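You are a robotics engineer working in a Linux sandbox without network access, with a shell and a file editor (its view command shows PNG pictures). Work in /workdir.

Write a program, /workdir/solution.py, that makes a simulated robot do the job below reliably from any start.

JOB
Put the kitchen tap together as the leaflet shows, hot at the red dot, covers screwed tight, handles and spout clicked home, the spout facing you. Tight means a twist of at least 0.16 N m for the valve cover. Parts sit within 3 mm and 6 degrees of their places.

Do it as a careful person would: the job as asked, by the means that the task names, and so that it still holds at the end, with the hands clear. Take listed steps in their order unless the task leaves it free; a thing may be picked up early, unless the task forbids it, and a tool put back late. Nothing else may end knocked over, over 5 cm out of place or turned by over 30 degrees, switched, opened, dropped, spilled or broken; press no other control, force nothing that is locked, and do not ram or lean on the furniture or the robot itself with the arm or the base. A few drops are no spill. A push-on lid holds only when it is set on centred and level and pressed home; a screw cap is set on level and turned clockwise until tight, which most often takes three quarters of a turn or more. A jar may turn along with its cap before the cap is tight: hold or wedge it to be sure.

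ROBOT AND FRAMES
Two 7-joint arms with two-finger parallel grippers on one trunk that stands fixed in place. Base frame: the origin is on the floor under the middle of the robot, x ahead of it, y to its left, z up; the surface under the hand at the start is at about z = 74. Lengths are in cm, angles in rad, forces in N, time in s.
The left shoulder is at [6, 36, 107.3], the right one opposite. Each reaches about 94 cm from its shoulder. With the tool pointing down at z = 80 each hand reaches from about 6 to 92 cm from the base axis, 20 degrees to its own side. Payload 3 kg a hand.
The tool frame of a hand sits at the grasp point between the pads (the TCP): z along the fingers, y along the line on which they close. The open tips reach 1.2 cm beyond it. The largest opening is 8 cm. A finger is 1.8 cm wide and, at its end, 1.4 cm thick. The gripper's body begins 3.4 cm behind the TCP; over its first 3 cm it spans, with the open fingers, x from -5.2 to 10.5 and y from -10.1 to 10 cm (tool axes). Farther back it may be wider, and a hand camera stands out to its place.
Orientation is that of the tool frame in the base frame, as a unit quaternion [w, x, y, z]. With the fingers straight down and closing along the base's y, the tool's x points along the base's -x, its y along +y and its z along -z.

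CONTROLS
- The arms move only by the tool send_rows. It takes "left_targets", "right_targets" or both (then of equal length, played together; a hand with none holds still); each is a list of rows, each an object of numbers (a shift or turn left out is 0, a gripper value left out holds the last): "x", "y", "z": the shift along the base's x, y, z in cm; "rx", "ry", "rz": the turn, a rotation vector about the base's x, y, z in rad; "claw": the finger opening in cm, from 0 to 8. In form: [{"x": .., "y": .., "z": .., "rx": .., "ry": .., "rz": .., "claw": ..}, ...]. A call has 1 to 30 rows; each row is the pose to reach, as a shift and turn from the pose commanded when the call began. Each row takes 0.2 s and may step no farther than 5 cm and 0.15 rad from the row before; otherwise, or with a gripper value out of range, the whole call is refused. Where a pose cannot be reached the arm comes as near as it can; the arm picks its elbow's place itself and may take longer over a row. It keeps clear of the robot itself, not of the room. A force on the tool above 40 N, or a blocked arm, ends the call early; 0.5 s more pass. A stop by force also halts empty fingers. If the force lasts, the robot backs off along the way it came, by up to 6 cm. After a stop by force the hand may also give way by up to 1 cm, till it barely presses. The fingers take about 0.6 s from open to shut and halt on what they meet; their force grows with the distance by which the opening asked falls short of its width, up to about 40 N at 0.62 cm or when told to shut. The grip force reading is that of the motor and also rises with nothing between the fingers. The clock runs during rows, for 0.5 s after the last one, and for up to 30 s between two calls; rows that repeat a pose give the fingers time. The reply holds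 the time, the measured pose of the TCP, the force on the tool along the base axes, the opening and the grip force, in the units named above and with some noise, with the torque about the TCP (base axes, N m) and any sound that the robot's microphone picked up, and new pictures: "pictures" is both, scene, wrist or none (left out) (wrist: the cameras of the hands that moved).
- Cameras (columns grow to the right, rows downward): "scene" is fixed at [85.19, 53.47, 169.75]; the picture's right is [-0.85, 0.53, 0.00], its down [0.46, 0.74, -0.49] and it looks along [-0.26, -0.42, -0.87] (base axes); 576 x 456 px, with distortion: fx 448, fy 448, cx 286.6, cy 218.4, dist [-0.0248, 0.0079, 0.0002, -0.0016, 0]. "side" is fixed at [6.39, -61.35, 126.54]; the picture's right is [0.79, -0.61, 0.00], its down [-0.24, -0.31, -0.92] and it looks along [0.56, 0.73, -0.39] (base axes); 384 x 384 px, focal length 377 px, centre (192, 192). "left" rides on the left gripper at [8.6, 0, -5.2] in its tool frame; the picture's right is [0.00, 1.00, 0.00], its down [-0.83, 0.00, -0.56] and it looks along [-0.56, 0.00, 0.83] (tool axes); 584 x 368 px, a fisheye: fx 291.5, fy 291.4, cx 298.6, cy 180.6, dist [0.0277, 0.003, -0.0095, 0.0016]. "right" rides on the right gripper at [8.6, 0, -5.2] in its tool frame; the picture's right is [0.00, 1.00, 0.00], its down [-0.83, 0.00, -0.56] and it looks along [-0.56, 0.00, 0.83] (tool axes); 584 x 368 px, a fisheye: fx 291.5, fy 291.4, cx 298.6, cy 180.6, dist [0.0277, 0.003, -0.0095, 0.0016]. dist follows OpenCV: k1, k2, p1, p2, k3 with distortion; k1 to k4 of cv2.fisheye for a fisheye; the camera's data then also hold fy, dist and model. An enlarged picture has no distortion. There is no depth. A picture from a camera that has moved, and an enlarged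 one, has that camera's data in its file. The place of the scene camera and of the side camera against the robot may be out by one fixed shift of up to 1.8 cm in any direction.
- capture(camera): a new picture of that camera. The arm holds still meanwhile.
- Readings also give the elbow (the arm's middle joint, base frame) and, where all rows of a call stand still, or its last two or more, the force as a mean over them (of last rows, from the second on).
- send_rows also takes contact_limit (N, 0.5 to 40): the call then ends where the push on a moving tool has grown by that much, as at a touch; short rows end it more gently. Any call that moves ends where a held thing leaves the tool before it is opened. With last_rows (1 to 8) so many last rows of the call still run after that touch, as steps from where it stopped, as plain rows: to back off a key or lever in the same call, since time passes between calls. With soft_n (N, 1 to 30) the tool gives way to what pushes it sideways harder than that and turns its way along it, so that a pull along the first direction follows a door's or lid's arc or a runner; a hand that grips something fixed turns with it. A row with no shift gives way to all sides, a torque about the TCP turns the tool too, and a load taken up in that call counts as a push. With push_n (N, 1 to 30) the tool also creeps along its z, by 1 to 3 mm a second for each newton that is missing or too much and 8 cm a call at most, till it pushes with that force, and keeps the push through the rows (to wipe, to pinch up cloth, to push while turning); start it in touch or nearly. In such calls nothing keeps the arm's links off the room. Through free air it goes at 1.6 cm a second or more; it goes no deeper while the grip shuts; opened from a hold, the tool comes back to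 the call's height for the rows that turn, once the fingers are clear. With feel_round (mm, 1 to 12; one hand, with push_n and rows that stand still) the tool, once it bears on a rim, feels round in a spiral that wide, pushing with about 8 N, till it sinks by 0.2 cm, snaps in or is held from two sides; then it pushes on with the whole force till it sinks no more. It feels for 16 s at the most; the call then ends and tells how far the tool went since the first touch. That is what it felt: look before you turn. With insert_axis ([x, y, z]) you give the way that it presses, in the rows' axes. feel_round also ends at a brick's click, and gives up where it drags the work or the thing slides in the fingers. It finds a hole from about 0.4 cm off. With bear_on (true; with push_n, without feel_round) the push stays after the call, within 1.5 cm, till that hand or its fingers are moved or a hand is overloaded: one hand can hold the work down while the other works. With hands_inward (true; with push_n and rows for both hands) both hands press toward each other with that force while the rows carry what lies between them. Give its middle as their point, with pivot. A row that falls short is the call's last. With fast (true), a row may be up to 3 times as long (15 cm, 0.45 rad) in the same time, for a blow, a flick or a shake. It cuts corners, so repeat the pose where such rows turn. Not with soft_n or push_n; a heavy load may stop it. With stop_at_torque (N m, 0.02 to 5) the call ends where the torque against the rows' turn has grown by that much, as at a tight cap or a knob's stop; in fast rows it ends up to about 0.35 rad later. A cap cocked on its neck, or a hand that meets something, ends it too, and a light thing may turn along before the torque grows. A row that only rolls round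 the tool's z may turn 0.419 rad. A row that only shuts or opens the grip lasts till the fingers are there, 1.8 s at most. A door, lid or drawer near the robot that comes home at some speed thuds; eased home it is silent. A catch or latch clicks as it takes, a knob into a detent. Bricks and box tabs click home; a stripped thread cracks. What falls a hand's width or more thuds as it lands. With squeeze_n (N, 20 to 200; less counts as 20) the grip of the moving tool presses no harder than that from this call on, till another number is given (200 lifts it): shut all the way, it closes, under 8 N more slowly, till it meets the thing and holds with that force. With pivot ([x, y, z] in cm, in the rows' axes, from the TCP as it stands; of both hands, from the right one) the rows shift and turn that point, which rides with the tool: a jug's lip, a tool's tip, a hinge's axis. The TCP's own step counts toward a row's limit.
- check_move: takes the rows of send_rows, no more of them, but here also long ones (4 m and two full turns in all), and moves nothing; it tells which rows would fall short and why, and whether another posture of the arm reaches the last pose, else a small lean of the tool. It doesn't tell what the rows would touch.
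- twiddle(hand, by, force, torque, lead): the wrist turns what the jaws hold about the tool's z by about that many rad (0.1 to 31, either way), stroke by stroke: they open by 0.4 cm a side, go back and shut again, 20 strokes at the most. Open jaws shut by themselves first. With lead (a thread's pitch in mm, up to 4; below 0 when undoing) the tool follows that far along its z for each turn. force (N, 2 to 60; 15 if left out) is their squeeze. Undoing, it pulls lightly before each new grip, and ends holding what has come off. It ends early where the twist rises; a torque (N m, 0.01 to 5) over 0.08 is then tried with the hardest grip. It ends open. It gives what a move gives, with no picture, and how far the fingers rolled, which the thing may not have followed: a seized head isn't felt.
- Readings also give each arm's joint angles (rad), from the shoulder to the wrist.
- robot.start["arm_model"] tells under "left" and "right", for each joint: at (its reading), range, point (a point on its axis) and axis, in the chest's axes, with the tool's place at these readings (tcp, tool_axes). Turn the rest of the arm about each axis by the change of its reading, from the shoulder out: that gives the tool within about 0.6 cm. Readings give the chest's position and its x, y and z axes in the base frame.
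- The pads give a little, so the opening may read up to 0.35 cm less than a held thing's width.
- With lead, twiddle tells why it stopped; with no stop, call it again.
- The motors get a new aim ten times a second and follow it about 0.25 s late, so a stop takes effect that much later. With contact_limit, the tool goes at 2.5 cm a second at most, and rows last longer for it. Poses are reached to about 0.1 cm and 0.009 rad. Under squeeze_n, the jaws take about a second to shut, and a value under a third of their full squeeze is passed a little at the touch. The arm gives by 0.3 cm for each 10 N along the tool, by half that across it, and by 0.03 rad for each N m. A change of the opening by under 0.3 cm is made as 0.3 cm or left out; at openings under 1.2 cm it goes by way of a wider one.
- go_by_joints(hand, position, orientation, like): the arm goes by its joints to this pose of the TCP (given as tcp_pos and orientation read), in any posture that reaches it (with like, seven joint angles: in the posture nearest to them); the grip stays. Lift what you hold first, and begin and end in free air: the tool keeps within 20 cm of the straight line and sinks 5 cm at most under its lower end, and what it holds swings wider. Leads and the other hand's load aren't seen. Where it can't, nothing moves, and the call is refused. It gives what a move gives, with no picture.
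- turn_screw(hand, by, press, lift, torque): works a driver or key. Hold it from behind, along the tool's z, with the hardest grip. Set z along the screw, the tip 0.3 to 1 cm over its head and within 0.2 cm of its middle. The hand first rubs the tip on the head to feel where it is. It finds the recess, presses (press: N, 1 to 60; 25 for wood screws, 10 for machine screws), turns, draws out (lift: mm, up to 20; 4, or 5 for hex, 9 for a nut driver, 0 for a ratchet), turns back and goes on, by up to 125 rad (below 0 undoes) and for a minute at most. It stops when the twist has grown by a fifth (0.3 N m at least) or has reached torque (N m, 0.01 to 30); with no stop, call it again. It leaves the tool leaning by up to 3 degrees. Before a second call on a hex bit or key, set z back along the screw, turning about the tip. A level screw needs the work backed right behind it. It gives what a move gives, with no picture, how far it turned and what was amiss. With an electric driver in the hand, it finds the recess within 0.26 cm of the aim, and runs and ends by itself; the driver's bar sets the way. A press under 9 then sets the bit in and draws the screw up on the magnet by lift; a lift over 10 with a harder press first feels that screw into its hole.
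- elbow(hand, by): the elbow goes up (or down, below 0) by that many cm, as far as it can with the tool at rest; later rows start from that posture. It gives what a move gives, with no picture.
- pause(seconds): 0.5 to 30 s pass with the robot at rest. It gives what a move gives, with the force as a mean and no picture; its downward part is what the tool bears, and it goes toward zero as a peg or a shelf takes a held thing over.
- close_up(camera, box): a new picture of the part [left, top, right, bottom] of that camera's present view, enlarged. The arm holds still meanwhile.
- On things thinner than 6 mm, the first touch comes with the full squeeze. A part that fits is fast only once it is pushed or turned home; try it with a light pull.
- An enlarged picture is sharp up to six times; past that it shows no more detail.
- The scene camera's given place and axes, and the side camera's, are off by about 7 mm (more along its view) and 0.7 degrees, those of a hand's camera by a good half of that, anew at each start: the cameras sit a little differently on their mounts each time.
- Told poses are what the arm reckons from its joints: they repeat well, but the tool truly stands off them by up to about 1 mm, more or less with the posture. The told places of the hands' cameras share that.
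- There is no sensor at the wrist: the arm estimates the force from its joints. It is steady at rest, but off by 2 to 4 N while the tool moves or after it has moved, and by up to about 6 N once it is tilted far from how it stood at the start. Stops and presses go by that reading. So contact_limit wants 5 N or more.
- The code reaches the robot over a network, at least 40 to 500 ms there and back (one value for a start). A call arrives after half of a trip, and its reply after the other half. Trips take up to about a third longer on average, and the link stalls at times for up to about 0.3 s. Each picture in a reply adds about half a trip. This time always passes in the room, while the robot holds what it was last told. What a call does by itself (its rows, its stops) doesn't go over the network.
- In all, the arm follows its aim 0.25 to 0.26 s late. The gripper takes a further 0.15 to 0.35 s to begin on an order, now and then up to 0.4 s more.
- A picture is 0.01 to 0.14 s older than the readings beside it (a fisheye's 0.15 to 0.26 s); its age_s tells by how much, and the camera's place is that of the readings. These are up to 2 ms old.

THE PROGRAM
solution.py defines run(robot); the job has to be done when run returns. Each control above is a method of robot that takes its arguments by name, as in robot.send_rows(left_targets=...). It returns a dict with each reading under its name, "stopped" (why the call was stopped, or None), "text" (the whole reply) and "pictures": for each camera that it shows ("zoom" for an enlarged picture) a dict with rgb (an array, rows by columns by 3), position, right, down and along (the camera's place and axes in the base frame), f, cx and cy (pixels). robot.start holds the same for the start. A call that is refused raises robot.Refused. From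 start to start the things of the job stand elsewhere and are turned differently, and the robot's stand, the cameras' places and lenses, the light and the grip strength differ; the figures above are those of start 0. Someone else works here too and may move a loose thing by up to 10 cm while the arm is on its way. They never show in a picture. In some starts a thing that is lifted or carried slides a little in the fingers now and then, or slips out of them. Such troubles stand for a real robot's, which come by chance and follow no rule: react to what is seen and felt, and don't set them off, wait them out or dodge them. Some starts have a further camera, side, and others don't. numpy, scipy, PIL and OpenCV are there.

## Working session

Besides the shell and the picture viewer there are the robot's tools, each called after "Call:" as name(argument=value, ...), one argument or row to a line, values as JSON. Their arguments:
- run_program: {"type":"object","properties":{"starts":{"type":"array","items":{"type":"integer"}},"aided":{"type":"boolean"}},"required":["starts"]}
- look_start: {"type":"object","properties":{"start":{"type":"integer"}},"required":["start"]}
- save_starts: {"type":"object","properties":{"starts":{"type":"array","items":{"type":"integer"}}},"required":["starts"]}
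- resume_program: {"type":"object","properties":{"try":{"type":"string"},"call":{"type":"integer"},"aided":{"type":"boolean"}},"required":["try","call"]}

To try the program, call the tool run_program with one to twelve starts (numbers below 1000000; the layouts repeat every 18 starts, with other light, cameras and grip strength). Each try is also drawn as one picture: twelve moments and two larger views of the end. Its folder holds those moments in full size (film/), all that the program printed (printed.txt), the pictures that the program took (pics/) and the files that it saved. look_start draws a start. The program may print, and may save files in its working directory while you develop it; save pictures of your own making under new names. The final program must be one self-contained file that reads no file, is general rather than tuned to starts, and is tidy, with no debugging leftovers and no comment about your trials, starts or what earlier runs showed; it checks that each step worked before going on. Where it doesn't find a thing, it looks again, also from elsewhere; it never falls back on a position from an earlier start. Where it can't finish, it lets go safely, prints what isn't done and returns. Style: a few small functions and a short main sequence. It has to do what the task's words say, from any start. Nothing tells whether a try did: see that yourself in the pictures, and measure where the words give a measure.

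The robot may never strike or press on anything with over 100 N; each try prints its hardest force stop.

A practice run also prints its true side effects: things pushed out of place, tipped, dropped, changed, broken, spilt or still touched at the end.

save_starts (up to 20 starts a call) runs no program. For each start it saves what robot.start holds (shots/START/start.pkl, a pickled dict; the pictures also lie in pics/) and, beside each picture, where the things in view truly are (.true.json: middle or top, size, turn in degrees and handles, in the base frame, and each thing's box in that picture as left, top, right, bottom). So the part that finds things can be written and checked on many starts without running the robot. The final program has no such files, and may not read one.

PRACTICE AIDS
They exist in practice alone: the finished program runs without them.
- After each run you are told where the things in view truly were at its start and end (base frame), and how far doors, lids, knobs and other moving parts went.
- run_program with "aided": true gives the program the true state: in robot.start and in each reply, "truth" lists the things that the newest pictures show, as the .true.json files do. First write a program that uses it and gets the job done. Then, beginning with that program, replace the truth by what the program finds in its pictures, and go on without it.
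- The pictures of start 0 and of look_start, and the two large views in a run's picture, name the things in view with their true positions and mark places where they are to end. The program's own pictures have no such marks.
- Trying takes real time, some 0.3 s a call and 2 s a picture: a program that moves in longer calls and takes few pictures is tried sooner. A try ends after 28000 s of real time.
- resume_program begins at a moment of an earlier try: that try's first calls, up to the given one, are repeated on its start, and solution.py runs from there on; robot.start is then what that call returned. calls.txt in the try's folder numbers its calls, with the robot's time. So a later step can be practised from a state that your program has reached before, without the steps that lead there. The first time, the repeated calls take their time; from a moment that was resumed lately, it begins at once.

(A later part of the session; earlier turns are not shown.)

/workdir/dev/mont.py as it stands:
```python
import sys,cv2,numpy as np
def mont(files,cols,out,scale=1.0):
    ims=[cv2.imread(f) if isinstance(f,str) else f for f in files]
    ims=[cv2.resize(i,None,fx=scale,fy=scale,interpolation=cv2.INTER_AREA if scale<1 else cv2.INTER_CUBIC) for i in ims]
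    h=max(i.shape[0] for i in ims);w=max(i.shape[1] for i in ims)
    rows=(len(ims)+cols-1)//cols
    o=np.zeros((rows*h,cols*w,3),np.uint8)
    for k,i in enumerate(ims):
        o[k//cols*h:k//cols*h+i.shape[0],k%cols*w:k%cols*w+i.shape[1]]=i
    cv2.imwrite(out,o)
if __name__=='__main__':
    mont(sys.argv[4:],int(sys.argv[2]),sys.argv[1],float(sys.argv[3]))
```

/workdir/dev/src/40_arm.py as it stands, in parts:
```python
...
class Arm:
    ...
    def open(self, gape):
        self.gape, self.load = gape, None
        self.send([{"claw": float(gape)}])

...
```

```bash
cd /workdir/dev; cat src/70_steps.py
```

```text
# ---------------------------------------------------------------- taking a part

def find(bench, kind, place):
    """The loose part for a place: the one of its colour, or most to its side. Looks round again if none is known."""
    colour = place if kind.marks else ""

    def known():
        return [part for part in bench.loose if part.kind is kind and part.colour in (colour, "")]

    for number in range(1, len(ROUNDS) + 2):
        if not known():
            bench.survey(number)
        if not known():
            bench.look_on_ledges(kind)
        if known():
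            return max(known(), key=lambda part: (part.colour == colour, part.middle[1] * bench.post_y[place]))
    raise Missing(f"the {kind.name} is nowhere to be seen")


def check_place(bench, arm, part):
    """Look at a loose part and correct its pose."""
    kind, before = part.kind, part.pose
    picture = arm.look(part.middle, kind.shape.radius + 1.5)
    against_fixtures = picture.mask(kind.shape, before) & bench.fixtures_in(picture, 0.3)
    score, part.pose = settle(picture, bench.things_in(picture, arm) | against_fixtures, kind, before, 1.0)
    if score < 0.35 or part not in bench.loose:
        bench.forget(part)
        raise Trouble(f"the {kind.name} is not where it was")
    if angle(part.pose[:3, 2], before[:3, 2]) > 1:
        raise Trouble(f"the {kind.name} lies the other way round")
    if kind.alike > 6 and np.sin(part.tilt) < 0.1:
        part.pose[:3, :3] = before[:3, :3]


def close_on(bench, arm, part, take, width):
    """Shut the jaws on a part on the table, looking at it on the way down."""
    grip = inv(part.pose) @ take
    bench.tried.append(take)
    bench.park(bench.other(arm))
    arm.open(width + GAPE)
    bench.travel(arm, hover(take))
    bench.scan(arm, near=part.middle)
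    for distance in (4.5, 0):
        check_place(bench, arm, part)
        if arm.clearance(part.pose @ grip, bench.obstacles(without=part), arm.gape) < 0.1:
            raise Trouble(f"something is in the way of the {part.kind.name}")
        arm.move(part.pose @ grip @ pose(-distance * Z), step=0.5, contact_limit=9)
    arm.shut()
    bench.forget(part)


def pick(bench, carry):
    """Take a part up from the table."""
    arm, part, centred = carry.arm, carry.part, inv(carry.take) @ carry.part.pose
    close_on(bench, arm, part, carry.take, carry.width)
    if not -0.55 < arm.reading("opening") - carry.width < 0.9:
        raise Trouble(f"the jaws did not close on the {part.kind.name}")
    arm.load = Part(part.kind, inv(arm.pose) @ part.pose, part.colour)
    arm.load.pose[1, 3] = centred[1, 3]
    arm.back_off()


def nudge(bench, arm, part, take, width):
    """Squeeze a part that lies awkwardly, which turns it along the jaws, and slide it out into the open."""
    close_on(bench, arm, part, take, width)
    cloud, start = bench.obstacles(), arm.pose

    def room(T):
        way = [start + share * (T - start) for share in (0.25, 0.5, 0.75, 1)]
        gaps = [arm.clearance(P, cloud, width + GAPE) for P in way]
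        return (arm.reaches(T) and min(gaps) > 0.2) * norm(cloud - T[:3, 3]).min()

    goal = max([start] + [pose(apply(spin(a), 4 * X)) @ start for a in turns(12)], key=room)
    arm.move(goal, step=0.5, contact_limit=9)
    let_go(arm)
    bench.look_over(arm)


def check_load(arm):
    """Look at the part in the jaws and correct its pose there if it has slid; returns whether it was made out."""
    part, tool, kind = arm.load, arm.pose, arm.load.kind
    picture, held = arm.look(apply(tool, part.middle), kind.shape.radius + 1), tool @ part.pose
    y = arm.reading("opening") / 2 + 0.85
    shape = kind.shape.behind([Rod(*apply(inv(part.pose), [(0, y, -4), (0, y, 1.2)]), 0.9, **PLAIN) for y in (y, -y)])
    score, T = refine([picture], shape, held, (0.02, 0.02, 0.2, 0, 0, 0.03), tool)
    rolls = (0, np.pi / 6) if kind is VALVE else (0,)
    guesses = [tool @ pose(turn=a * Y) @ part.pose @ spin(roll) for a in np.arange(-0.6, 0.61, 0.06) for roll in rolls]
    guess = search(picture, shape, guesses, 0.9, unit(tool[:3, 3] - picture.eye))[0]
    slid_score, slid = refine([picture], shape, guess, (0.2, 0.05, 0.2, 0.01, 0.1, 0.03), tool)
    if slid_score > score + 0.1:
        score, T = slid_score, slid
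    if score < 0.45 * kind.clarity:
        return False
    part.pose, part.colour = inv(tool) @ T, part.colour or colour_of(picture, kind, T)
    return True


# ---------------------------------------------------------------- putting it in, or down

def push(arm, T, beyond, limit):
    """Go straight down through a pose until the push reaches a limit; returns the height left over that pose."""
    way = arm.pose[2, 3] - T[2, 3] + beyond
    start = pose(np.r_[T[:2, 3] - arm.pose[:2, 3], 0]) @ arm.pose
    path = [raised(start, -step) for step in np.linspace(0, way, min(30, int(abs(way) / 0.1) + 2))]
    stopped = arm.send(rows_for(path, arm.pose), contact_limit=limit)
    left = arm.pose[2, 3] - T[2, 3]
    if not stopped and left + beyond > 0.25:
        arm.send([{"z": float(left + beyond)}])
    return left


def let_go(arm):
    """Open the jaws and back off from the part."""
    arm.open(max(arm.gape, arm.reading("opening") + 1))
    arm.move(arm.pose @ pose(-4 * Z), hover(arm.pose), step=1.5)


def set_down(bench, arm, goal):
    """Put the held part on the table, and see how it comes to rest."""
    part = arm.load
    bench.travel(arm, hover(goal @ inv(part.pose)))
    if part.kind is not SPOUT:
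        check_load(arm)
    T = goal @ inv(part.pose)
    arm.move(raised(T, 2), step=0.5, contact_limit=9)
    push(arm, T, 0.2, 6)
    let_go(arm)
    bench.look_over(arm)


def socket_shift(bench, pictures, kind, place):
    """How far the socket for a part shows from where the tap's pose puts it."""
    shape, height = {VALVE: (POST, 0), COVER: (VALVE_HEAD, VALVE.seat), HANDLE: (STEM, VALVE.seat),
                     BUSH: (SOCKET, 0), SPOUT: (FLANGE, BUSH.seat)}[kind]
    T = bench.fitted[VALVE, place].pose if kind is COVER else bench.tap @ pose((0, bench.post_y[place], height))
    guesses = [pose((x, y, 0)) @ T for x, y in product(np.linspace(-0.4, 0.4, 9), repeat=2)]
    guess = max(guesses, key=lambda T: sum(agreement(picture, shape, T, 0.06)[0] for picture in pictures))
    score, seen = refine(pictures, shape, guess, (0.1, 0.1, 0, 0, 0, 0.05))
    return pose(seen[:3, 3] - T[:3, 3]) if score > 0.45 else np.eye(4)


def sight_spout(bench, arm, goal):
    """See the held spout with the other hand's camera, from two sides; returns the pictures that show the bush."""
    other, part, tool = bench.other(arm), arm.load, arm.pose
    point, close, wide = apply(goal, 6 * Z), [], []
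    for turn in (0.3, -0.7):
        bench.aim(other, point, 30, other.heading(point) + turn * other.sign, 0.9)
        close.append(other.look(point, 5))
        wide.append(other.look(apply(tool, part.middle), 14))
    slides = [round_the_bend(SPOUT.bend) @ spin(roll) @ round_the_bend(slide - SPOUT.bend)
              for slide, roll in product(np.arange(-0.16, 0.17, 0.08), (-0.12, 0, 0.12))]
    guesses = [tool @ pose(turn=a * Y) @ part.pose @ slide for a in np.arange(-0.4, 0.41, 0.04) for slide in slides]
    guesses.sort(key=lambda T: -sum(agreement(picture, SPOUT.shape, T, 0.2, 0.4)[0] for picture in wide))
    fits = [refine(wide, SPOUT.shape, T, [0.3] * 3 + [0.05] * 3, reaches=(reach, 0.4, 0.25, 0.25, 0.12, 0.08))
            for T, reach in product(guesses[:4], (0.8, 0.4))]
    score, T = refine(close, SPIGOT, max(fits, key=lambda fit: fit[0])[1], (0.1, 0.1, 0.1, 0, 0, 0))
    if score < 0.4:
        raise Trouble("the spout does not sit well in the jaws")
    part.pose = inv(tool) @ T
    return close


def line_up(bench, arm, goal, place):
    """Bring the held part over its socket; returns the tool pose at which it will be home."""
    part, kind = arm.load, arm.load.kind
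    if kind is SPOUT:
        bench.travel(arm, raised(goal @ inv(part.pose), kind.depth + 3))
        pictures = sight_spout(bench, arm, goal)
    else:
        bench.travel(arm, hover(goal @ inv(part.pose)))
        pictures = [arm.look(apply(goal, (kind.depth - 1) * Z), 4)]
        if not check_load(arm) or part.colour not in (place, ""):
            raise Trouble(f"the {kind.name} in the jaws is not as it should be")
    if Judge(bench.obstacles()).putting(arm, raised(goal, 0.2), part, arm.reading("opening") - 1) == np.inf:
        raise Trouble(f"the {kind.name} has slid too far in the jaws")
    home = socket_shift(bench, pictures, kind, place) @ goal @ inv(part.pose)
    arm.move(raised(home, kind.depth + 2), step=1)
    arm.move(raised(home, kind.depth + 0.8), step=0.5, contact_limit=9)
    return home


def insert(bench, arm, goal, place):
    """Lower the held part into its socket, feeling for it if need be, and let go."""
    kind, arm.clicks = arm.load.kind, 0
    for attempt in range(3):
        home = line_up(bench, arm, goal, place)
        part = bench.fitted[kind, place] = Part(kind, goal)
        left = push(arm, home, 0.4, 8)
        if left > kind.depth - 0.45:
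            arm.send([{}] * 2, push_n=12, feel_round=2 + attempt, insert_axis=[0, 0, -1])
            left = arm.pose[2, 3] - home[2, 3]
        if left < kind.depth - 0.45:
            if kind.clicks and not arm.clicks:
                push(arm, raised(arm.pose, -left), 1.8, 30)
            part.fast = arm.clicks > 0 or kind is VALVE
            return let_go(arm)
        del bench.fitted[kind, place]
        arm.move(raised(arm.pose, 2), step=1)
    raise Trouble(f"the {kind.name} does not go into its place")


def fetch(bench, kind, place):
    """Bring a part from the table into its place, by way of other places on the table if need be."""
    for _ in range(6):
        part = find(bench, kind, place)
        carry = plan_carry(bench, part, bench.seat(kind, place))
        squeeze = None if carry else plan_nudge(bench, part)
        if squeeze:
            nudge(bench, *squeeze)
            continue
        carry = carry or plan_clearing(bench, part)
        if not carry:
            bench.forget(part)
            break
        pick(bench, carry)
        if in_tap(carry.goal):
            return insert(bench, carry.arm, carry.goal, place)
        set_down(bench, carry.arm, carry.goal)
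    raise Trouble(f"no way is found to bring the {kind.name} to its place")


# ---------------------------------------------------------------- making it fast

def inspect(bench, part):
    """The pose in which a camera sees a part in the tap, or None if it does not show from any of three sides."""
    kind, shape = part.kind, {VALVE: VALVE_HEAD, BUSH: FLANGE}.get(part.kind, part.kind.shape)
    point, cell = apply(part.pose, shape.middle + Z), max(0.08, 0.012 * shape.radius)
    yaws = np.arange(-0.52, 0.53, 2 * cell / shape.radius) if kind.alike <= 6 else [0]
    guesses = [raised(part.pose, z) @ spin(a) for z, a in product(np.arange(0, kind.depth + 0.3, 1.5 * cell), yaws)]
    arm = min(bench.arms, key=lambda arm: norm(arm.pose[:3, 3] - point))
    bench.park(bench.other(arm))
    for turn in (0, 0.8, -0.8):
        bench.aim(arm, point, 16 + 1.4 * shape.radius, arm.heading(point) + turn * arm.sign, 0.7)
        picture = arm.look(point, shape.radius + 2)
        score, T = max((refine([picture], shape, T, (0.02, 0.02, 0.2, 0, 0, 0.05))
                        for T in search(picture, shape, guesses, 0, cell=cell)[:5]), key=lambda fit: fit[0])
        if score > 0.6 * kind.clarity:
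            return T
    return None


def approach(bench, part, poses, opening, height):
    """Bring a hand to a height over the best of some poses at a part in the tap; returns the arm and that pose."""
    arm, T = plan_touch(bench, part, poses, opening)
    arm.open(opening)
    bench.travel(arm, hover(T))
    arm.move(T @ pose(-height * Z), step=0.5, contact_limit=9)
    arm.clicks = 0
    return arm, T


def from_above(part, height):
    return [pose(apply(part.pose, height * Z), a * Z) @ DOWN for a in turns(36)]


def screw_tight(bench, part):
    """Turn a cover until the twist shows that it is tight."""
    arm, _ = approach(bench, part, from_above(part, 2.45), COVER.width + GAPE, 0)
    for _ in range(3):
        arm.reply = arm.robot.twiddle(hand=arm.side, by=31, force=20, torque=0.35, lead=1.5)
        part.fast = "torque" in (arm.reply["stopped"] or "")
        if part.fast:
            break
    arm.open(COVER.width + GAPE)
    arm.back_off()


def press_home(bench, part):
    """Press on top of a part with the finger tips."""
    top, opening = {VALVE: (3.13, 1.3), HANDLE: (3.2, 0), BUSH: (2.9, 1.5)}[part.kind]
    arm, T = approach(bench, part, from_above(part, top + 1.22), opening, part.kind.depth + 0.5)
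    push(arm, T, 0, 7)
    push(arm, T, 1.8, 30)
    part.fast = part.fast or arm.clicks > 0 or not part.kind.clicks
    arm.back_off()


def reseat(bench, kind, place, seen):
    """Draw a part that sits wrongly straight out of the tap, and put it in again."""
    poses = [T for T, _ in grips(Part(kind, seen))]
    arm, T = approach(bench, bench.fitted[kind, place], poses, kind.width + GAPE, 0)
    arm.shut()
    arm.move(raised(arm.pose, kind.depth + 1.5), step=0.15)
    if arm.reading("opening") < kind.width - 0.55:
        raise Trouble(f"the {kind.name} does not come out")
    arm.load = Part(kind, inv(T) @ seen)
    insert(bench, arm, bench.fitted.pop((kind, place)).pose, place)


def make_fast(bench, kind, place):
    """Screw or press a part home, until it is seen to be there."""
    for _ in range(4):
        part = bench.fitted[kind, place]
        seen = inspect(bench, part)
        if seen is None:
            del bench.fitted[kind, place]
            raise Trouble(f"the {kind.name} is not in its place")
        home = part.fast and abs(seen[2, 3] - part.pose[2, 3]) < 0.25
        askew = kind.clicks and abs(rotvec(seen @ inv(part.pose))[2]) > 0.08
        if home and not askew:
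            part.pose[:3, :3] = seen[:3, :3]
            return
        if askew or kind is SPOUT:
            reseat(bench, kind, place, seen)
        elif kind is COVER:
            screw_tight(bench, part)
        else:
            press_home(bench, part)
    raise Missing(f"the {kind.name} does not go home")


def square_up(bench, place):
    """See that a handle still stands square to the board, and turn it back if it has been brushed."""
    part = bench.fitted[HANDLE, place]
    for _ in range(3):
        seen = inspect(bench, part)
        if seen is None:
            raise Trouble(f"the {place} handle does not show")
        off = wrap(4 * bearing((inv(bench.tap) @ seen)[:, 0])) / 4
        if abs(off) < 0.06:
            return
        arm, T = approach(bench, part, [T for T, _ in grips(Part(HANDLE, seen))], HANDLE.width + GAPE, 0)
        arm.shut()
        arm.move(seen @ spin(-off) @ inv(seen) @ T, stop_at_torque=0.6)
        let_go(arm)
    raise Missing(f"the {place} handle does not stay square")


# ---------------------------------------------------------------- the job

def recover(bench):
    """Put down what is still held, get the hands clear and look at the place again."""
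    for arm in bench.arms:
        arm.lift_elbow()
        if arm.load:
            held = Part(arm.load.kind, arm.pose @ arm.load.pose)
            bench.fitted = {key: part for key, part in bench.fitted.items()
                            if part.kind is not held.kind or norm(part.middle[:2] - held.middle[:2]) > 2 or part.fast}
            arm.back_off()
            set_down(bench, arm, plan_return(bench, arm))
        elif arm.pose[2, 3] < TABLE + 30 and bench.post_y:
            arm.open(arm.gape)
            arm.back_off()
            bench.look_over(arm)


def install(bench, kind, place):
    """One step of the leaflet."""
    if (kind, place) not in bench.fitted:
        fetch(bench, kind, place)
    make_fast(bench, kind, place)


def persist(bench, step, *arguments):
    """Do a step, and try it again after a mishap."""
    for attempt in range(8):
        try:
            if attempt:
                recover(bench)
            return step(bench, *arguments)
        except (Trouble, bench.robot.Refused) as trouble:
            print(f"Trying again: {trouble}.")
    raise Missing("a step failed again and again")


def withdraw(bench):
    """Leave nothing in the hands, and take them clear."""
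    if any(arm.load for arm in bench.arms):
        recover(bench)
    for arm in bench.arms:
        bench.park(arm)


def run(robot):
    bench, to_do = Bench(robot), list(STEPS)
    try:
        persist(bench, Bench.measure)
        persist(bench, Bench.survey)
        while to_do:
            persist(bench, install, *to_do[0])
            to_do.pop(0)
        for place in ("hot", "cold"):
            persist(bench, square_up, place)
        print("The tap is together.")
    except Missing as reason:
        left = ", ".join(f"{place} {kind.name}" for kind, place in to_do)
        print(f"Stopped: {reason}. Not done: {left or 'the last check of the handles'}.")
    try:
        persist(bench, withdraw)
    except Missing:
        print("The hands could not be taken clear.")
```

```bash
cd /workdir/dev; cat dbg.py; cat tools.py; cat m_resume.py; cat kin.py; cat build.py; ls /workdir/runs | tail -20
```

```text
import json, pickle as _pk, time as _time, sys as _sys
np.set_printoptions(precision=2, suppress=True, linewidth=170)
KINDS=(VALVE,COVER,HANDLE,BUSH,SPOUT)
_N=[0];_TRUTH=[None];_T0=[0]
def _xyz(T): return np.round(np.r_[T[:3,3],np.degrees(angle(T[:3,2],Z)),np.degrees(bearing(T[:3,0]))],2)
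def _save(name,obj):
    _N[0]+=1;_pk.dump(obj,open(f'{_N[0]:03d}_{name}.pkl','wb'))
def _pic(p): return dict(rgb=p.rgb,fisheye=p.fisheye,focal=p.focal,centre=p.centre,dist=p.dist,told=p.told,pose=p.pose)
def _name(shape):
    for k in KINDS:
        if k.shape.cloud is shape.cloud: return k.name
    return [k for k,v in globals().items() if v is shape][0]
def _state(b): return dict(fixed={_name(k):v for k,v in b.fixed.items()},loose=[(p.kind.name,p.pose,p.colour) for p in b.loose],fitted=[(k[0].name,k[1],p.pose) for k,p in b.fitted.items()],post_y=b.post_y,mounts=[a.mount for a in b.arms],tints=[a.table_tint for a in b.arms])
def _truth_of(name,near):
    c=[t for t in _TRUTH[0] or [] if name in t['name'].split()[-1]]
    return min(c,key=lambda t:norm(np.array(t['centre'])-near)) if c else None
def _wrap(name,post,pre=lambda *a:None):
    f=globals()[name]
    def g(*a,**k):
        t=_time.process_time();pre(*a);r=f(*a,**k);post(r,round(_time.process_time()-t,1),*a);return r
    globals()[name]=g
def _p_rec(r,t,picture,things,pixel,kinds,reach):
    s,p=r;print('   recognise',_N[0]+1,round(s,2),p.kind.name,p.colour,_xyz(p.pose),'cpu',t)
    _save('rec',dict(pic=_pic(picture),things=things,pixel=pixel,reach=reach,kind=p.kind.name,pose=p.pose,score=s))
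_wrap('recognise',_p_rec)
def _p_out(r,t,pictures,kind,spots):
    print('LEDGE',_N[0]+1,kind.name,round(r[0],2),_xyz(r[1]),'cpu',t);_save('ledge',dict(pics=[_pic(p) for p in pictures],kind=kind.name,pose=r[1],score=r[0],spots=spots))
_wrap('find_by_outline',_p_out)
_wrap('place_outline',lambda r,t,*a: print('   outline',a[2],round(r[0],2),_xyz(r[1])))
_refine=refine
def refine(pictures,shape,T,spread,*a,**k):
    s,U=_refine(pictures,shape,T,spread,*a,**k)
    who=_sys._getframe(1).f_code.co_name
    if who=='settle': who=_sys._getframe(2).f_code.co_name
    if who not in ('recognise','sight_tap','<genexpr>x'):
        _save('fit',dict(pics=[_pic(p) for p in pictures],kind=_name(shape),pose=U,guess=T,score=s,spread=spread,who=who))
        print('   fit',_N[0],who,_name(shape),round(s,2),_xyz(U))
    return s,U
def _p_plan(r,t,b,part,*a):
    c=lambda T:np.round(r.arm.coordinates(T)[[0,1,2,3,4,6]],1)
    print('PLAN',_T0[0],part.kind.name,part.colour,_xyz(part.pose)[:4].round(1),r and (r.arm.side,round(r.width,1),c(r.take),c(r.goal@inv(r.part.pose)@r.take),round(np.degrees(angle(r.goal[:3,2],Z)))),'cpu',t)
    _save('plan' if r else 'noplan',dict(_state(b),part=(part.kind.name,part.pose),args=a))
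_wrap('plan_nudge',lambda r,t,*a: print('NUDGE',r and (r[0].side,r[0].coordinates(r[2]).round(1),round(r[3],1))));_wrap('plan_carry',_p_plan);_wrap('plan_clearing',_p_plan)
_wrap('plan_touch',lambda r,t,*a: print('  touch',_sys._getframe(3).f_code.co_name,r[0].side,np.round(r[0].coordinates(r[1]),1)))
_B=[0]
def _p_load(r,t,arm,ok=None):
    L=arm.load;D=L.pose@inv(_B[0]);t=_truth_of(L.kind.name,apply(arm.pose,L.middle));d=L.middle-apply(_B[0],L.kind.shape.middle)
    big=norm(d)>.12 or norm(rotvec(D))>.04 or r is False
    tr=t and (apply(inv(arm.pose),t['centre'])-L.middle,t['tilt'],round(np.degrees(angle((arm.pose@L.pose)[:3,2],Z))))
    print('  LOAD' if big or tr and (norm(tr[0])>.2 or abs(tr[1]-tr[2])>2) else '   load',r is not False,arm.reading('opening'),d,rotvec(D),'true-fit',tr)
_wrap('check_load',_p_load,lambda arm:_B.__setitem__(0,arm.load.pose.copy()))
_wrap('sight_spout',lambda r,t,b,arm,g:_p_load(True,t,arm),lambda b,arm,g:_B.__setitem__(0,arm.load.pose.copy()))
_wrap('socket_shift',lambda r,t,*a: print('  shift',r[:3,3]))
_wrap('inspect',lambda r,t,b,p: print('  seen',p.kind.name,p.fast,None if r is None else (round(float(r[2,3]-p.pose[2,3]),2),round(np.degrees(rotvec(r@inv(p.pose))[2])))))
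_wrap('push',lambda r,t,arm,T,beyond,limit: print('  push',limit,'left',round(r,2),'off',arm.pose[:2,3]-T[:2,3],'F',arm.reading('ft_force'),bool(arm.reply['stopped'])))
class _Spy:
    def __init__(s,r): s._r=r;s.n=0
    def __getattr__(s,name):
        f=getattr(s._r,name)
        if not callable(f) or name=='Refused': return f
        def g(**k):
            s.n+=1;r=f(**k);_TRUTH[0]=r.get('truth') or _TRUTH[0];_T0[0]=f"#{s.n}"
            odd=[l[:70] for l in r['text'].split('\n') if l.startswith('heard') or (name=='twiddle' or 'feel_round' in k) and not l.startswith(('left_','right_','chest','time_s','stop','strokes')) and 'joints allow' not in l]
            if r.get('stopped') and 'changed by as much as was asked' not in r['stopped']: odd.append('STOP '+r['stopped'].split('): ')[-1][:60])
            if 'left_elbow' in r:
                sides=[x for x in ('left','right') if x+'_targets' in k or k.get('hand')==x]
                for x in sides: open('joints.txt','a').write(json.dumps([s.n,x,r[x+'_tcp_pos'],r[x+'_elbow'],r[x+'_joint angles']],default=lambda a:a.tolist())+'\n')
            if name=='check_move': odd=[f'{a}: {b}'[:140] for a,b in r.items() if 'fall short' in a]
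            if odd: print('  #',s.n,name[:7],r.get('time_s'),*odd)
            return r
        return g
def _log():
    import builtins
    log=open('log.txt','w');real=builtins.print
    def tee(*a,**k):
        real(*a,file=log,flush=True)
        if str(a[0]).startswith(('Trying','Stopped','The ')): real(*a)
    globals()['print']=tee
_run=run
def run(robot):
    _log();_run(_Spy(robot));print('cpu',round(_time.process_time()))
_survey=Bench.survey
def survey(b,number=0):
    print('SURVEY',number);_survey(b,number);_save('state',_state(b))
    print('  loose',[(p.kind.name,p.colour,*np.round(p.middle[:2],1).tolist()) for p in b.loose])
Bench.survey=survey
import sys,glob,json,pickle,cv2,numpy as np
sys.path.insert(0,'/workdir/dev')
from mont import mont
np.set_printoptions(precision=3,suppress=True,linewidth=160)
def source(): return ''.join(open(f).read() for f in sorted(glob.glob('/workdir/dev/src/*.py')))
import types
S=types.ModuleType('S');sys.modules['S']=S
for f in sorted(glob.glob('/workdir/dev/src/*.py')): exec(compile(open(f).read(),f,'exec'),S.__dict__)
globals().update({k:v for k,v in S.__dict__.items() if not k.startswith('__')})
def overlay(pic,items,scale=1,text=None):
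    im=cv2.resize(pic.rgb[...,::-1].copy(),None,fx=scale,fy=scale,interpolation=cv2.INTER_CUBIC)
    for shape,T in items:
        for u,v in (pic.project(apply(T,shape.outline(T,pic.eye)[0]))+.5)*scale-.5:
            if abs(u)<5000 and abs(v)<5000: cv2.circle(im,(int(u*16),int(v*16)),14,(0,255,0),-1,cv2.LINE_AA,4)
    if text: cv2.putText(im,text,(5,22),0,.7,(0,255,255),2)
    return im
def loadpic(path):
    d=json.load(open(path.replace('.png','.json')));d={k:(np.array(v) if isinstance(v,list) else v) for k,v in d.items()}
    d['rgb']=cv2.imread(path)[...,::-1].copy();return d
def mkpic(d):
    p=Picture.__new__(Picture);p.__dict__.update(d);p.smooth=cv2.GaussianBlur(p.rgb.astype(np.float32),(0,0),1.0);p.fields={};return p
def load(f):
    d=pickle.load(open(f,'rb'))
    if 'pic' in d: d['pic']=mkpic(d['pic'])
    if 'pics' in d: d['pics']=[mkpic(p) for p in d['pics']]
    return d
KINDS=(VALVE,COVER,HANDLE,BUSH,SPOUT)
SH={k.name:k.shape for k in KINDS};SH.update({k:v for k,v in S.__dict__.items() if isinstance(v,Shape)})
KD={k.name:k for k in KINDS}
def sq(im,n=584):
    s=n/max(im.shape[:2]);im=cv2.resize(im,None,fx=s,fy=s);o=np.zeros((n,n,3),np.uint8);o[:im.shape[0],:im.shape[1]]=im[:n,:n];return o

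class FakeRobot:
    Refused=RuntimeError
    start=pickle.load(open('/workdir/shots/0/start.pkl','rb'))
def bench_of(d):
    b=Bench(FakeRobot());b.fixed={SH[k]:v for k,v in d['fixed'].items()}
    b.loose=[Part(KD[k],T,c) for k,T,c in d['loose']];b.fitted={(KD[k],pl):Part(KD[k],T) for k,pl,T in d['fitted']};b.post_y=d['post_y']
    b.can_follow=lambda *a:True
    return b
# practice only: go on from a saved state of the bench
_STATE='/workdir/runs/031_start62/104_plan.pkl';_FORGET=False
def _run(robot):
    d=_pk.load(open(_STATE,'rb'));KD={k.name:k for k in KINDS}
    robot._r.start['pictures']={s:robot.capture(camera=s)['pictures'][s] for s in ('left','right')}
    b=Bench(robot);b.fixed={globals()[k]:v for k,v in d['fixed'].items()};b.post_y=d['post_y']
    b.loose=[Part(KD[k],T,c) for k,T,c in d['loose'] if not(_FORGET and np.allclose(T,d['part'][1]))]
    b.fitted={(KD[k],pl):Part(KD[k],T,fast=True) for k,pl,T in d['fitted']}
    for a,m,t in zip(b.arms,d['mounts'],d['tints']): a.mount,a.table_tint=m,t
    recover(b)
    try:
        for step in [s for s in STEPS if s not in b.fitted][:_STEPS]: persist(b,install,*step)
    except Missing as m: print('Stopped',m)
    print('The steps are done.')
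_STEPS=1
from lib0 import *
from scipy.optimize import least_squares
np.set_printoptions(precision=2,suppress=True,linewidth=150)
d=pickle.load(open('/workdir/shots/0/start.pkl','rb'));AM=d['arm_model']
def fk(side,q):
    m=AM[side];R=np.eye(3);t=np.zeros(3)
    for a,p,dq in zip(m['axis'],m['point'],np.array(q)-m['at']):
        Q=rv(np.array(a)*dq);p=np.array(p);t=t+R@(p-Q@p);R=R@Q
    return R@m['tcp']+t+[0,0,107.3],R@np.array(m['tool_axes']).T
def ik(side,p,R,q0,w=.05):
    lo,hi=np.array(AM[side]['range']).T
    def f(q):
        a,B=fk(side,q);return np.r_[a-p,20*Rot.from_matrix(B@R.T).as_rotvec(),w*(q-q0)*[1,1,3,1,1,1,1]]
    s=least_squares(f,np.clip(q0,lo+.01,hi-.01),bounds=(lo,hi),max_nfev=60);return s.x,np.linalg.norm(s.fun[:6])
def path(side,poses,q):
    p0,R0=fk(side,q)
    for p,R in poses:
        w=Rot.from_matrix(R@R0.T).as_rotvec();e=0
        for t in np.linspace(0,1,7)[1:]:
            q,err=ik(side,p0+(np.array(p)-p0)*t,rv(w*t)@R0,q);e=max(e,err)
        print('  ',q,round(e,2));p0,R0=np.array(p),R
    return q
if __name__=='__main__':
    print(AM['right']['range'])
    for G,M in (([64,-19,75.4],[64.5,14,95]),([78,-36,75.4],[77,-3,95]),([66,-38,75.4],[64,-5,95])):
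      for lean in (.35,):
        for sgn in (1,-1):
            print(G,sgn);q=np.array(AM['right']['at'])
            Rg=rv([lean,0,0])@rz(np.pi/2)@DOWN
            Rf=rv(np.pi*np.array([0,1,-1])/2**.5)@Rg
            up=np.array([G[0]-5,G[1],105.])
            path('right',[(G,Rg),(up,Rg),(up,rv([.7,0,0])@rz(np.pi/2+sgn*1.57)@DOWN),(np.array(M)+[0,-10,10],Rf),(M,Rf)],q)
import sys,glob
src=''.join(open(f).read() for f in sorted(glob.glob('/workdir/dev/src/*.py')))
src=src.rstrip()+'\n'
for extra in sys.argv[1:]: src+='\n\n'+open('/workdir/dev/'+extra).read()
open('/workdir/solution.py','w').write(src)
compile(src,'s','exec')
039_start62
040_start62
041_start62
042_start62
043_start62
044_start62
045_start62
046_start62
047_start65
047_start66
047_start67
047_start68
047_start69
047_start70
047_start71
047_start72
047_start73
047_start74
047_start75
047_start76
```

```bash
cd /workdir; d=$(ls -d runs/*_start70 | tail -1); echo $d; ls $d | head -40; grep -n "" $d/log.txt | tail -60 | cut -c1-220
```

```text
runs/047_start70
001_fit.pkl
002_fit.pkl
003_rec.pkl
004_rec.pkl
005_rec.pkl
006_rec.pkl
007_rec.pkl
008_rec.pkl
009_rec.pkl
010_rec.pkl
011_state.pkl
012_plan.pkl
013_fit.pkl
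014_fit.pkl
015_fit.pkl
016_fit.pkl
017_fit.pkl
018_fit.pkl
019_fit.pkl
020_fit.pkl
021_fit.pkl
022_fit.pkl
023_plan.pkl
024_fit.pkl
025_fit.pkl
026_fit.pkl
027_fit.pkl
028_fit.pkl
029_fit.pkl
030_fit.pkl
031_fit.pkl
032_fit.pkl
033_fit.pkl
034_plan.pkl
035_fit.pkl
036_fit.pkl
037_fit.pkl
038_fit.pkl
039_fit.pkl
040_fit.pkl
135:   fit 89 <genexpr> handle 0.62 [69.46 -8.54 86.98  0.    0.49]
136:   fit 90 <genexpr> handle 0.63 [69.46 -8.54 87.    0.    0.4 ]
137:   fit 91 <genexpr> handle 0.63 [69.46 -8.54 86.99  0.    0.37]
138:  seen handle True (-0.02, 0)
139:PLAN #243 bush  [ 52.1 -10.4  74.    0. ] ('right', 3.3, array([ 52.1, -10.4,  77.1,   0. ,  -0. ,   1.2]), array([69.5, -1.1, 84.9,  0. , -0. ,  0.8]), 0) cpu 2.8
140:   fit 93 check_place bush 1.23 [ 52.13 -10.3   74.     0.    12.92]
141:   fit 94 check_place bush 1.25 [ 52.12 -10.31  74.     0.    -0.82]
142:   fit 95 check_load bush 0.95 [ 69.55  -1.11  90.81   0.38 -14.6 ]
143:   fit 96 check_load bush 0.95 [ 69.54  -1.11  90.81   0.25 -14.99]
144:   load True 3.29 [-0.01 -0.05 -0.03] [ 0.    0.   -0.01] true-fit None
145:   fit 97 socket_shift SOCKET 1.1 [69.5  -0.99 74.    0.    0.12]
146:  shift [0.   0.06 0.  ]
147:  push 8 left 1.7 off [ 0.07 -0.01] F [-0.2, 0.6, 1.7] True
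148:  # 259 send_ro 648.7 the right tool went since the first touch: [-0.17, -0.07, -0.8]
149:   fit 98 <genexpr> FLANGE 0.93 [ 69.43  -1.08  82.71   0.   -15.01]
150:   fit 99 <genexpr> FLANGE 0.94 [ 69.43  -1.08  82.71   0.   -15.21]
151:   fit 100 <genexpr> FLANGE 0.94 [ 69.43  -1.08  82.71   0.   -14.94]
152:   fit 101 <genexpr> FLANGE 0.94 [ 69.43  -1.08  82.71   0.   -15.12]
153:   fit 102 <genexpr> FLANGE 0.94 [ 69.43  -1.08  82.71   0.   -15.93]
154:  seen bush False (0.91, 0)
155:  touch press_home right [69.5 -1.1 85.9  0.  -0.   0.   0.9]
156:  push 7 left 0.98 off [0.01 0.  ] F [-0.4, 0.8, 1.9] True
157:  push 30 left -0.01 off [-0.04  0.1 ] F [0.0, 0.4, 0.0] False
158:   fit 103 <genexpr> FLANGE 1.18 [ 69.48  -1.01  81.92   0.   -10.24]
159:   fit 104 <genexpr> FLANGE 1.17 [ 69.48  -1.01  81.92   0.   -10.27]
160:   fit 105 <genexpr> FLANGE 1.18 [ 69.49  -1.01  81.92   0.   -10.1 ]
161:   fit 106 <genexpr> FLANGE 1.18 [ 69.48  -1.01  81.92   0.   -10.5 ]
162:   fit 107 <genexpr> FLANGE 0.16 [ 69.5   -1.04  82.78   0.   -14.94]
163:  seen bush True (0.12, 5)
164:PLAN #274 spout  [ 75.6 -21.3  75.2  90. ] ('right', 2.2, array([ 78.7, -36.3,  75.6,   0.3,   0.2,   2.1]), array([69. , -1.4, 97.2,  1.2, -0.2, -1.3]), 0) cpu 0.1
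165:   fit 109 check_place spout 0.45 [  76.07  -21.93   75.25   90.   -172.76]
166:   fit 110 check_place spout 0.58 [  76.72  -20.7    75.25   90.   -175.03]
167:Trying again: row 1 steps farther than a row can; nothing moved.
168:  push 6 left -0.17 off [ 0.02 -0.02] F [-1.3, 1.1, -1.4] False
169:   recognise 111 0.98 spout  [ 46.7  -19.35  75.25  90.   125.89] cpu 1.2
170:  # 296 check_m None right hand would fall short: row 3, 4, 6 (row 3: joint 4 at its end (1 is at the shoulder); short by 3.7 cm and 0.628 rad; another posture o
171:  # 297 check_m None right hand would fall short: row 2, 3, 4 (row 2: joint 4 at its end (1 is at the shoulder); short by 4.8 cm and 0.384 rad; another posture o
172:  # 298 check_m None right hand would fall short: row 2, 4 (row 2: joint 4 at its end (1 is at the shoulder); short by 3.2 cm and 0.244 rad; another posture of t
173:PLAN #299 spout  [ 46.7 -19.4  75.2  90. ] ('right', 2.2, array([ 34.6, -28.7,  75.5,   0.2,  -0.1,   1. ]), array([69. , -1.3, 97.2,  1.3, -0.1, -1.3]), 0) cpu 0.2
174:   fit 113 check_place spout 0.53 [ 46.1  -19.31  75.25  90.   128.41]
175:   fit 114 check_place spout 0.55 [ 47.37 -19.88  75.25  90.   122.55]
176:Trying again: row 1 steps farther than a row can; nothing moved.
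177:  push 6 left -0.17 off [ 0.01 -0.03] F [1.2, 2.2, -0.2] False
178:Trying again: the right arm fell short.
179:Trying again: the right arm fell short.
180:Trying again: the right arm fell short.
181:Trying again: the right arm fell short.
182:Trying again: the right arm fell short.
183:Trying again: the right arm fell short.
184:Stopped: a step failed again and again. Not done: middle spout.
185:Trying again: the right arm fell short.
186:Trying again: the right arm fell short.
187:Trying again: the right arm fell short.
188:Trying again: the right arm fell short.
189:Trying again: the right arm fell short.
190:Trying again: the right arm fell short.
191:Trying again: the right arm fell short.
192:Trying again: the right arm fell short.
193:The hands could not be taken clear.
194:cpu 58
```

```bash
cd /workdir; python3 - <<'E'
import json
for r,lo,hi in (('047_start70',274,340),):
  for l in open(f'runs/{r}/joints.txt'):
    n,s,p,e,q=json.loads(l)
    if lo<=n<=hi: print(n,s[0],[round(x) for x in p],[round(x) for x in e],[round(x,2) for x in q])
E
sed -n 283,287p runs/047_start70/calls.txt | cut -c1-300; cd dev; python3 -c "
from kin import *
print(AM['right']);print(AM['left']['range'])"
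```

```text
275 r [67, -2, 95] [26, -25, 131] [0.53, 0.52, -0.03, 1.68, 0.02, 0.84, -0.01]
276 r [80, -38, 84] [37, -41, 115] [-0.23, 1.09, 0.25, 0.96, 0.06, 1.33, -2.25]
279 r [79, -38, 80] [37, -42, 115] [-0.24, 1.1, 0.24, 1.05, 0.07, 1.21, -2.24]
281 r [79, -36, 76] [38, -41, 114] [-0.2, 1.13, 0.21, 1.11, 0.11, 1.11, -2.21]
282 r [79, -36, 76] [38, -41, 113] [-0.2, 1.13, 0.21, 1.1, 0.11, 1.11, -2.21]
283 r [80, -38, 84] [37, -41, 117] [-0.23, 1.03, 0.22, 1.06, 0.11, 1.26, -2.2]
284 r [79, -38, 108] [36, -40, 119] [-0.2, 0.96, 0.25, 0.57, 0.1, 1.8, -2.08]
286 r [79, -38, 108] [37, -40, 117] [-0.2, 1.01, 0.27, 0.48, 0.07, 1.85, -2.07]
287 r [35, -28, 89] [0, -31, 139] [-0.14, -0.43, 0.54, 3.02, 0.44, 0.54, -0.97]
288 r [35, -28, 82] [12, -33, 139] [-0.3, -0.06, 0.64, 3.02, 0.23, 0.17, -0.83]
289 r [35, -28, 80] [17, -36, 138] [-0.35, 0.08, 0.48, 2.99, -0.49, 0.09, -0.33]
290 r [35, -28, 80] [17, -36, 138] [-0.35, 0.08, 0.48, 2.99, -0.49, 0.09, -0.33]
291 r [35, -28, 89] [0, -29, 139] [-0.22, -0.45, 0.66, 3.01, 0.52, 0.55, -1.01]
292 r [32, -29, 97] [-6, -25, 136] [-0.39, -0.7, 0.7, 2.83, 0.41, 1.23, -0.36]
293 r [32, -29, 97] [-5, -33, 138] [-0.05, -0.58, 0.35, 2.84, 0.18, 1.16, -0.17]
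300 r [32, -29, 97] [-5, -33, 138] [-0.05, -0.58, 0.35, 2.84, 0.19, 1.16, -0.17]
301 r [34, -30, 84] [1, -18, 134] [-0.85, -0.6, 1.35, 3.02, 1.6, 0.71, -2.0]
302 r [34, -30, 84] [5, -28, 139] [-0.55, -0.29, 0.98, 3.03, 1.45, 0.39, -1.98]
305 r [34, -30, 80] [18, -36, 138] [-0.58, 0.16, 0.94, 2.86, 1.87, 0.04, -2.6]
307 r [35, -29, 76] [24, -34, 134] [-0.06, 0.35, 0.37, 2.66, 2.41, 0.07, -3.1]
308 r [35, -29, 76] [24, -34, 134] [-0.07, 0.35, 0.37, 2.66, 2.41, 0.07, -3.1]
309 r [34, -30, 84] [17, -46, 136] [-1.32, 0.43, 1.64, 2.8, 2.12, -0.31, -2.86]
310 r [34, -30, 95] [9, -46, 138] [-1.96, 0.41, 2.19, 2.64, 2.85, -0.57, -3.64]
312 r [34, -30, 95] [9, -46, 138] [-1.96, 0.41, 2.19, 2.63, 2.85, -0.57, -3.64]
313 r [34, -30, 95] [9, -46, 138] [-1.97, 0.42, 2.19, 2.63, 2.84, -0.58, -3.64]
314 r [35, -28, 88] [20, -39, 137] [-0.8, 0.28, 1.23, 2.53, 2.63, -0.57, -3.22]
315 r [35, -28, 81] [24, -37, 134] [-0.41, 0.41, 0.89, 2.57, 2.3, -0.43, -2.85]
316 r [35, -28, 79] [26, -36, 133] [-0.29, 0.44, 0.77, 2.58, 2.2, -0.38, -2.73]
317 r [35, -28, 79] [26, -36, 133] [-0.29, 0.44, 0.77, 2.58, 2.2, -0.38, -2.73]
318 r [35, -28, 88] [20, -39, 137] [-0.79, 0.29, 1.22, 2.53, 2.62, -0.57, -3.21]
319 r [34, -28, 88] [19, -36, 137] [-0.56, 0.19, 0.93, 2.5, 2.85, -0.57, -3.42]
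320 r [34, -28, 88] [19, -36, 137] [-0.56, 0.19, 0.93, 2.5, 2.85, -0.57, -3.42]
321 r [34, -28, 89] [18, -36, 138] [-0.57, 0.18, 0.94, 2.5, 2.86, -0.57, -3.43]
322 r [34, -28, 88] [18, -36, 138] [-0.59, 0.18, 0.95, 2.5, 2.87, -0.57, -3.43]
323 r [34, -28, 89] [18, -36, 138] [-0.59, 0.18, 0.95, 2.5, 2.87, -0.57, -3.43]
324 r [34, -28, 89] [18, -36, 138] [-0.61, 0.17, 0.97, 2.5, 2.88, -0.57, -3.44]
325 r [34, -28, 89] [18, -36, 138] [-0.62, 0.17, 0.98, 2.5, 2.88, -0.57, -3.43]
326 r [34, -28, 89] [18, -36, 138] [-0.62, 0.17, 0.98, 2.5, 2.88, -0.57, -3.43]
327 r [34, -28, 90] [17, -36, 138] [-0.82, 0.15, 1.19, 2.52, 2.88, -0.57, -3.43]
328 r [34, -28, 90] [17, -37, 138] [-0.82, 0.15, 1.19, 2.52, 2.88, -0.57, -3.43]
329 r [34, -28, 90] [17, -37, 138] [-0.82, 0.15, 1.19, 2.52, 2.88, -0.57, -3.43]
330 r [35, -28, 90] [16, -36, 138] [-1.0, 0.13, 1.37, 2.52, 2.88, -0.57, -3.42]
331 r [35, -28, 90] [16, -36, 138] [-1.0, 0.13, 1.37, 2.52, 2.88, -0.57, -3.42]
332 r [35, -28, 90] [16, -36, 138] [-1.0, 0.13, 1.37, 2.52, 2.88, -0.57, -3.42]
333 r [35, -28, 90] [16, -36, 138] [-1.02, 0.13, 1.39, 2.52, 2.88, -0.57, -3.42]
334 r [35, -28, 90] [16, -36, 138] [-1.02, 0.13, 1.39, 2.52, 2.88, -0.57, -3.42]
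335 r [35, -28, 90] [16, -37, 138] [-1.02, 0.13, 1.39, 2.52, 2.88, -0.57, -3.43]
336 r [35, -28, 90] [16, -37, 138] [-1.02, 0.13, 1.39, 2.52, 2.88, -0.57, -3.43]
337 r [35, -28, 91] [16, -37, 138] [-1.04, 0.13, 1.41, 2.52, 2.88, -0.57, -3.43]
338 r [35, -28, 91] [16, -37, 138] [-1.04, 0.13, 1.41, 2.52, 2.88, -0.57, -3.43]
339 r [35, -28, 91] [16, -37, 138] [-1.04, 0.13, 1.41, 2.52, 2.88, -0.57, -3.43]
340 r [35, -28, 91] [16, -37, 138] [-1.04, 0.13, 1.41, 2.52, 2.88, -0.57, -3.43]
283 692.7 s send_rows
284 695.1 s send_rows
285 696.2 s send_rows
286 700.5 s send_rows
287 704.5 s send_rows
{'at': [0.27419, -0.04363, 0.08186, 2.00311, 0.00384, 1.18211, 0.3543], 'range': [[-2.86234, 2.86234], [-1.72788, 1.72788], [-2.86234, 2.86234], [0.10472, 3.03687], [-2.86234, 2.86234], [-0.57596, 3.12414], [-3.64774, 2.07694]], 'point': [[6.0, -36.0, 0.0], [6.0, -36.0, 0.0], [4.67, -36.37, 31.57], [12.4, -33.5, 31.93], [48.65, -20.05, 25.0], [48.65, -20.05, 25.0], [56.9, -17.0, 14.3]], 'axis': [[0.0, 0.0, 1.0], [-0.2707, 0.9627, 0.0], [-0.042, -0.0118, 0.9991], [-0.3484, 0.9373, -0.0036], [0.8678, 0.3211, -0.3792], [-0.3471, 0.9378, 0.0], [-0.0002, -0.0001, -1.0]], 'slides': [False, False, False, False, False, False, False], 'tcp': [56.89, -17.0, 4.3], 'tool_axes': [[-1.0, -0.0002, 0.0002], [-0.0002, 1.0, -0.0001], [-0.0002, -0.0001, -1.0]]}
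[[-2.86234, 2.86234], [-1.72788, 1.72788], [-2.86234, 2.86234], [0.10472, 3.03687], [-2.86234, 2.86234], [-0.57596, 3.12414], [-3.64774, 2.07694]]
```

```bash
cd /workdir; for s in 69 73 76; do echo == $s; grep -n -B4 -A3 "Trying" runs/047_start$s/log.txt | grep -v "fit \|check_m" | cut -c1-220; done
```

```text
== 69
95-PLAN #178 handle hot [39.5  0.8 74.   0. ] ('left', 2.7, array([39.5,  0.8, 76.4, -0. , -0. , -1.3]), array([64.5, 16.5, 89.4, -0. , -0. , -0.8]), 0) cpu 0.7
98-  # 188 send_ro 474.3 STOP the held thing left the tool; the commanded pose is now the 
99:Trying again: the handle slipped out of the fingers.
100-   recognise 69 1.03 handle hot [29.79 30.31 74.94 61.02 98.82] cpu 2.0
101-PLAN #196 handle hot [29.8 30.3 74.9 61. ] ('left', 2.7, array([31.7, 29.7, 76.2,  0.2,  0.5, -0.3]), array([64.5, 16.5, 89.4, -0.4, -0.4, -0.8]), 0) cpu 0.2
--
189-  seen handle True (-0.07, 1)
190:Trying again: the right arm fell short.
== 73
19-PLAN #76 valve hot [73.8 22.3 74.   0. ] ('left', 2.2, array([73.8, 22.3, 77.5, -0. , -0. , -0.9]), array([69.5,  1.5, 86. , -0. , -0. , -1.6]), 0) cpu 0.9
22-  # 86 send_ro 157.6 heard: thud STOP the held thing left the tool; the commanded pose is now the 
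23:Trying again: the valve slipped out of the fingers.
24-   recognise 16 0.88 valve hot [  70.17    7.91   74.93   85.37 -124.03] cpu 2.2
25-PLAN #91 valve hot [70.2  7.9 74.9 85.4] None cpu 4.2
26-NUDGE ('left', array([68.3,  9.7, 75.6, -0. ,  0. ,  0. , -1.6]), np.float64(4.7))
29:Trying again: the left arm met something.
30-   recognise 20 0.86 valve hot [  69.91    7.67   74.93   85.37 -133.88] cpu 2.2
31-PLAN #106 valve hot [69.9  7.7 74.9 85.4] None cpu 4.8
32-NUDGE ('left', array([68. ,  9.9, 75.6, -0. ,  0. ,  0. , -1.6]), np.float64(3.6))
35-  # 115 send_ro 220.0 STOP the force on the tool passed its limit at 40 N (the readings
36:Trying again: the left arm met something.
37-   recognise 24 0.89 valve hot [  69.7     7.65   74.93   85.37 -133.87] cpu 2.8
38-PLAN #121 valve hot [69.7  7.6 74.9 85.4] None cpu 5.6
39-NUDGE ('left', array([67.8,  9.9, 75.6, -0. ,  0. ,  0. , -1.6]), np.float64(3.6))
42:Trying again: the left arm met something.
43-   recognise 28 0.93 valve hot [  69.52    7.64   74.93   85.37 -134.23] cpu 2.7
44-PLAN #136 valve hot [69.5  7.6 74.9 85.4] None cpu 4.9
45-NUDGE ('left', array([67.6,  9.9, 75.6, -0. , -0. ,  0. , -1.3]), np.float64(2.3))
--
87-PLAN #221 cover  [69.1 27.9 74.   0. ] ('left', 3.8, array([69.1, 27.9, 76. , -0. , -0. , -1. ]), array([69.5,  1.5, 85.8, -0. , -0. , -1.3]), 0) cpu 1.7
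90-  # 230 send_ro 468.3 STOP the held thing left the tool; the commanded pose is now the 
91:Trying again: the cover slipped out of the fingers.
92-   recognise 64 1.11 cover  [69.31 27.99 74.    0.   -4.57] cpu 1.9
93-PLAN #236 cover  [69.3 28.  74.   0. ] ('left', 3.8, array([69.3, 28. , 76. , -0. , -0. , -0.9]), array([69.5,  1.5, 85.8, -0. , -0. , -1.3]), 0) cpu 1.7
--
140-  seen cover True (0.01, 0)
141-PLAN #297 handle hot [ 54.6 -28.9  74.    0. ] ('right', 2.7, array([ 54.6, -28.9,  76.4,   0. ,   0. ,   1.6]), array([69.5,  1.5, 89.4,  0. , -0. ,  0.8]), 0) cpu 0.6
144:Trying again: the handle is not where it was.
145-   recognise 100 1.2 handle hot [ 47.98 -32.27  74.     0.    43.14] cpu 2.0
146-PLAN #309 handle hot [ 48.  -32.3  74.    0. ] ('right', 2.7, array([ 48. , -32.3,  76.4,   0. ,  -0. ,   1.5]), array([69.5,  1.5, 89.4,  0. , -0. ,  0.8]), 0) cpu 0.4
--
163-PLAN #330 handle cold [ 53.1 -41.8  74.    0. ] ('right', 2.7, array([ 53.1, -41.8,  76.4,   0. ,  -0. ,   0.4]), array([ 69.5, -13.5,  89.4,   0. ,  -0. ,   0.8]), 0) cpu 0.2
166-  # 339 send_ro 856.8 STOP the held thing left the tool; the commanded pose is now the 
167:Trying again: the handle slipped out of the fingers.
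168-   recognise 115 1.11 handle cold [ 52.01 -44.28  74.     0.    70.65] cpu 1.9
169-PLAN #345 handle cold [ 52.  -44.3  74.    0. ] ('right', 2.7, array([ 52. , -44.3,  76.4,   0. ,  -0. ,   0.4]), array([ 69.5, -13.5,  89.4,   0. ,  -0. ,   0.8]), 0) cpu 0.2
--
248-  seen handle True (0.04, 0)
249:Trying again: the right arm fell short.
250:Trying again: the right arm fell short.
== 76
47-PLAN #107 valve cold [84.7 -4.2 74.   0. ] None cpu 5.4
48-NUDGE None
49-PLAN #107 valve cold [84.7 -4.2 74.   0. ] None cpu 0.0
50:Trying again: no way is found to bring the valve to its place.
51-   recognise 31 0.21 valve  [ 78.56 -23.04  74.93  85.37  -1.13] cpu 2.6
52-   recognise 32 0.99 valve cold [84.59 -4.21 74.    0.   30.19] cpu 2.0
53-PLAN #118 valve cold [84.6 -4.2 74.   0. ] ('right', 0.8, array([84.4, -4.2, 79.7,  0. , -0.3,  3.1]), array([45. ,  9.1, 79.7, -0.3, -0.1,  1.8]), 0) cpu 0.4
--
124-  seen cover True (0.03, 0)
125-PLAN #224 handle hot [ 56.4 -19.9  74.    0. ] ('left', 2.7, array([ 56.4, -19.9,  76.4,  -0.1,  -0.1,  -0.9]), array([74.4,  1.6, 89.4, -0.1, -0.1, -0.8]), 0) cpu 0.5
128:Trying again: the handle is not where it was.
129-   recognise 86 1.41 bush  [55.33 -6.05 74.    0.   -4.59] cpu 2.0
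130-   recognise 87 1.02 handle hot [ 60.78 -26.66  74.     0.    -9.78] cpu 2.1
131-PLAN #242 handle hot [ 60.8 -26.7  74.    0. ] ('right', 2.7, array([ 60.8, -26.7,  76.4,   0.1,  -0.1,   0.6]), array([74.4,  1.6, 89.4,  0.1, -0.1,  0.8]), 0) cpu 0.3
--
189-  seen bush True (0.03, 1)
190-PLAN #318 spout  [ 77.4 -23.2  75.2  90. ] ('right', 2.2, array([ 78.8, -38.5,  75.6,   0.4,   0.2,   2. ]), array([74. , -6.3, 97.2,  1.2, -0.2, -1.3]), 0) cpu 0.2
193:Trying again: row 1 steps farther than a row can; nothing moved.
194-  push 6 left -0.16 off [ 0.01 -0.02] F [-0.5, -0.5, -1.9] False
195-   recognise 129 0.59 spout  [ 39.63  11.71  75.25  90.   164.34] cpu 0.8
196-PLAN #339 spout  [39.6 11.7 75.2 90. ] ('right', 2.2, array([35.9, -3.2, 75.6,  0.4,  0.1,  1.7]), array([74. , -6.3, 97.2,  1.2, -0.2, -1.3]), 0) cpu 0.1
```

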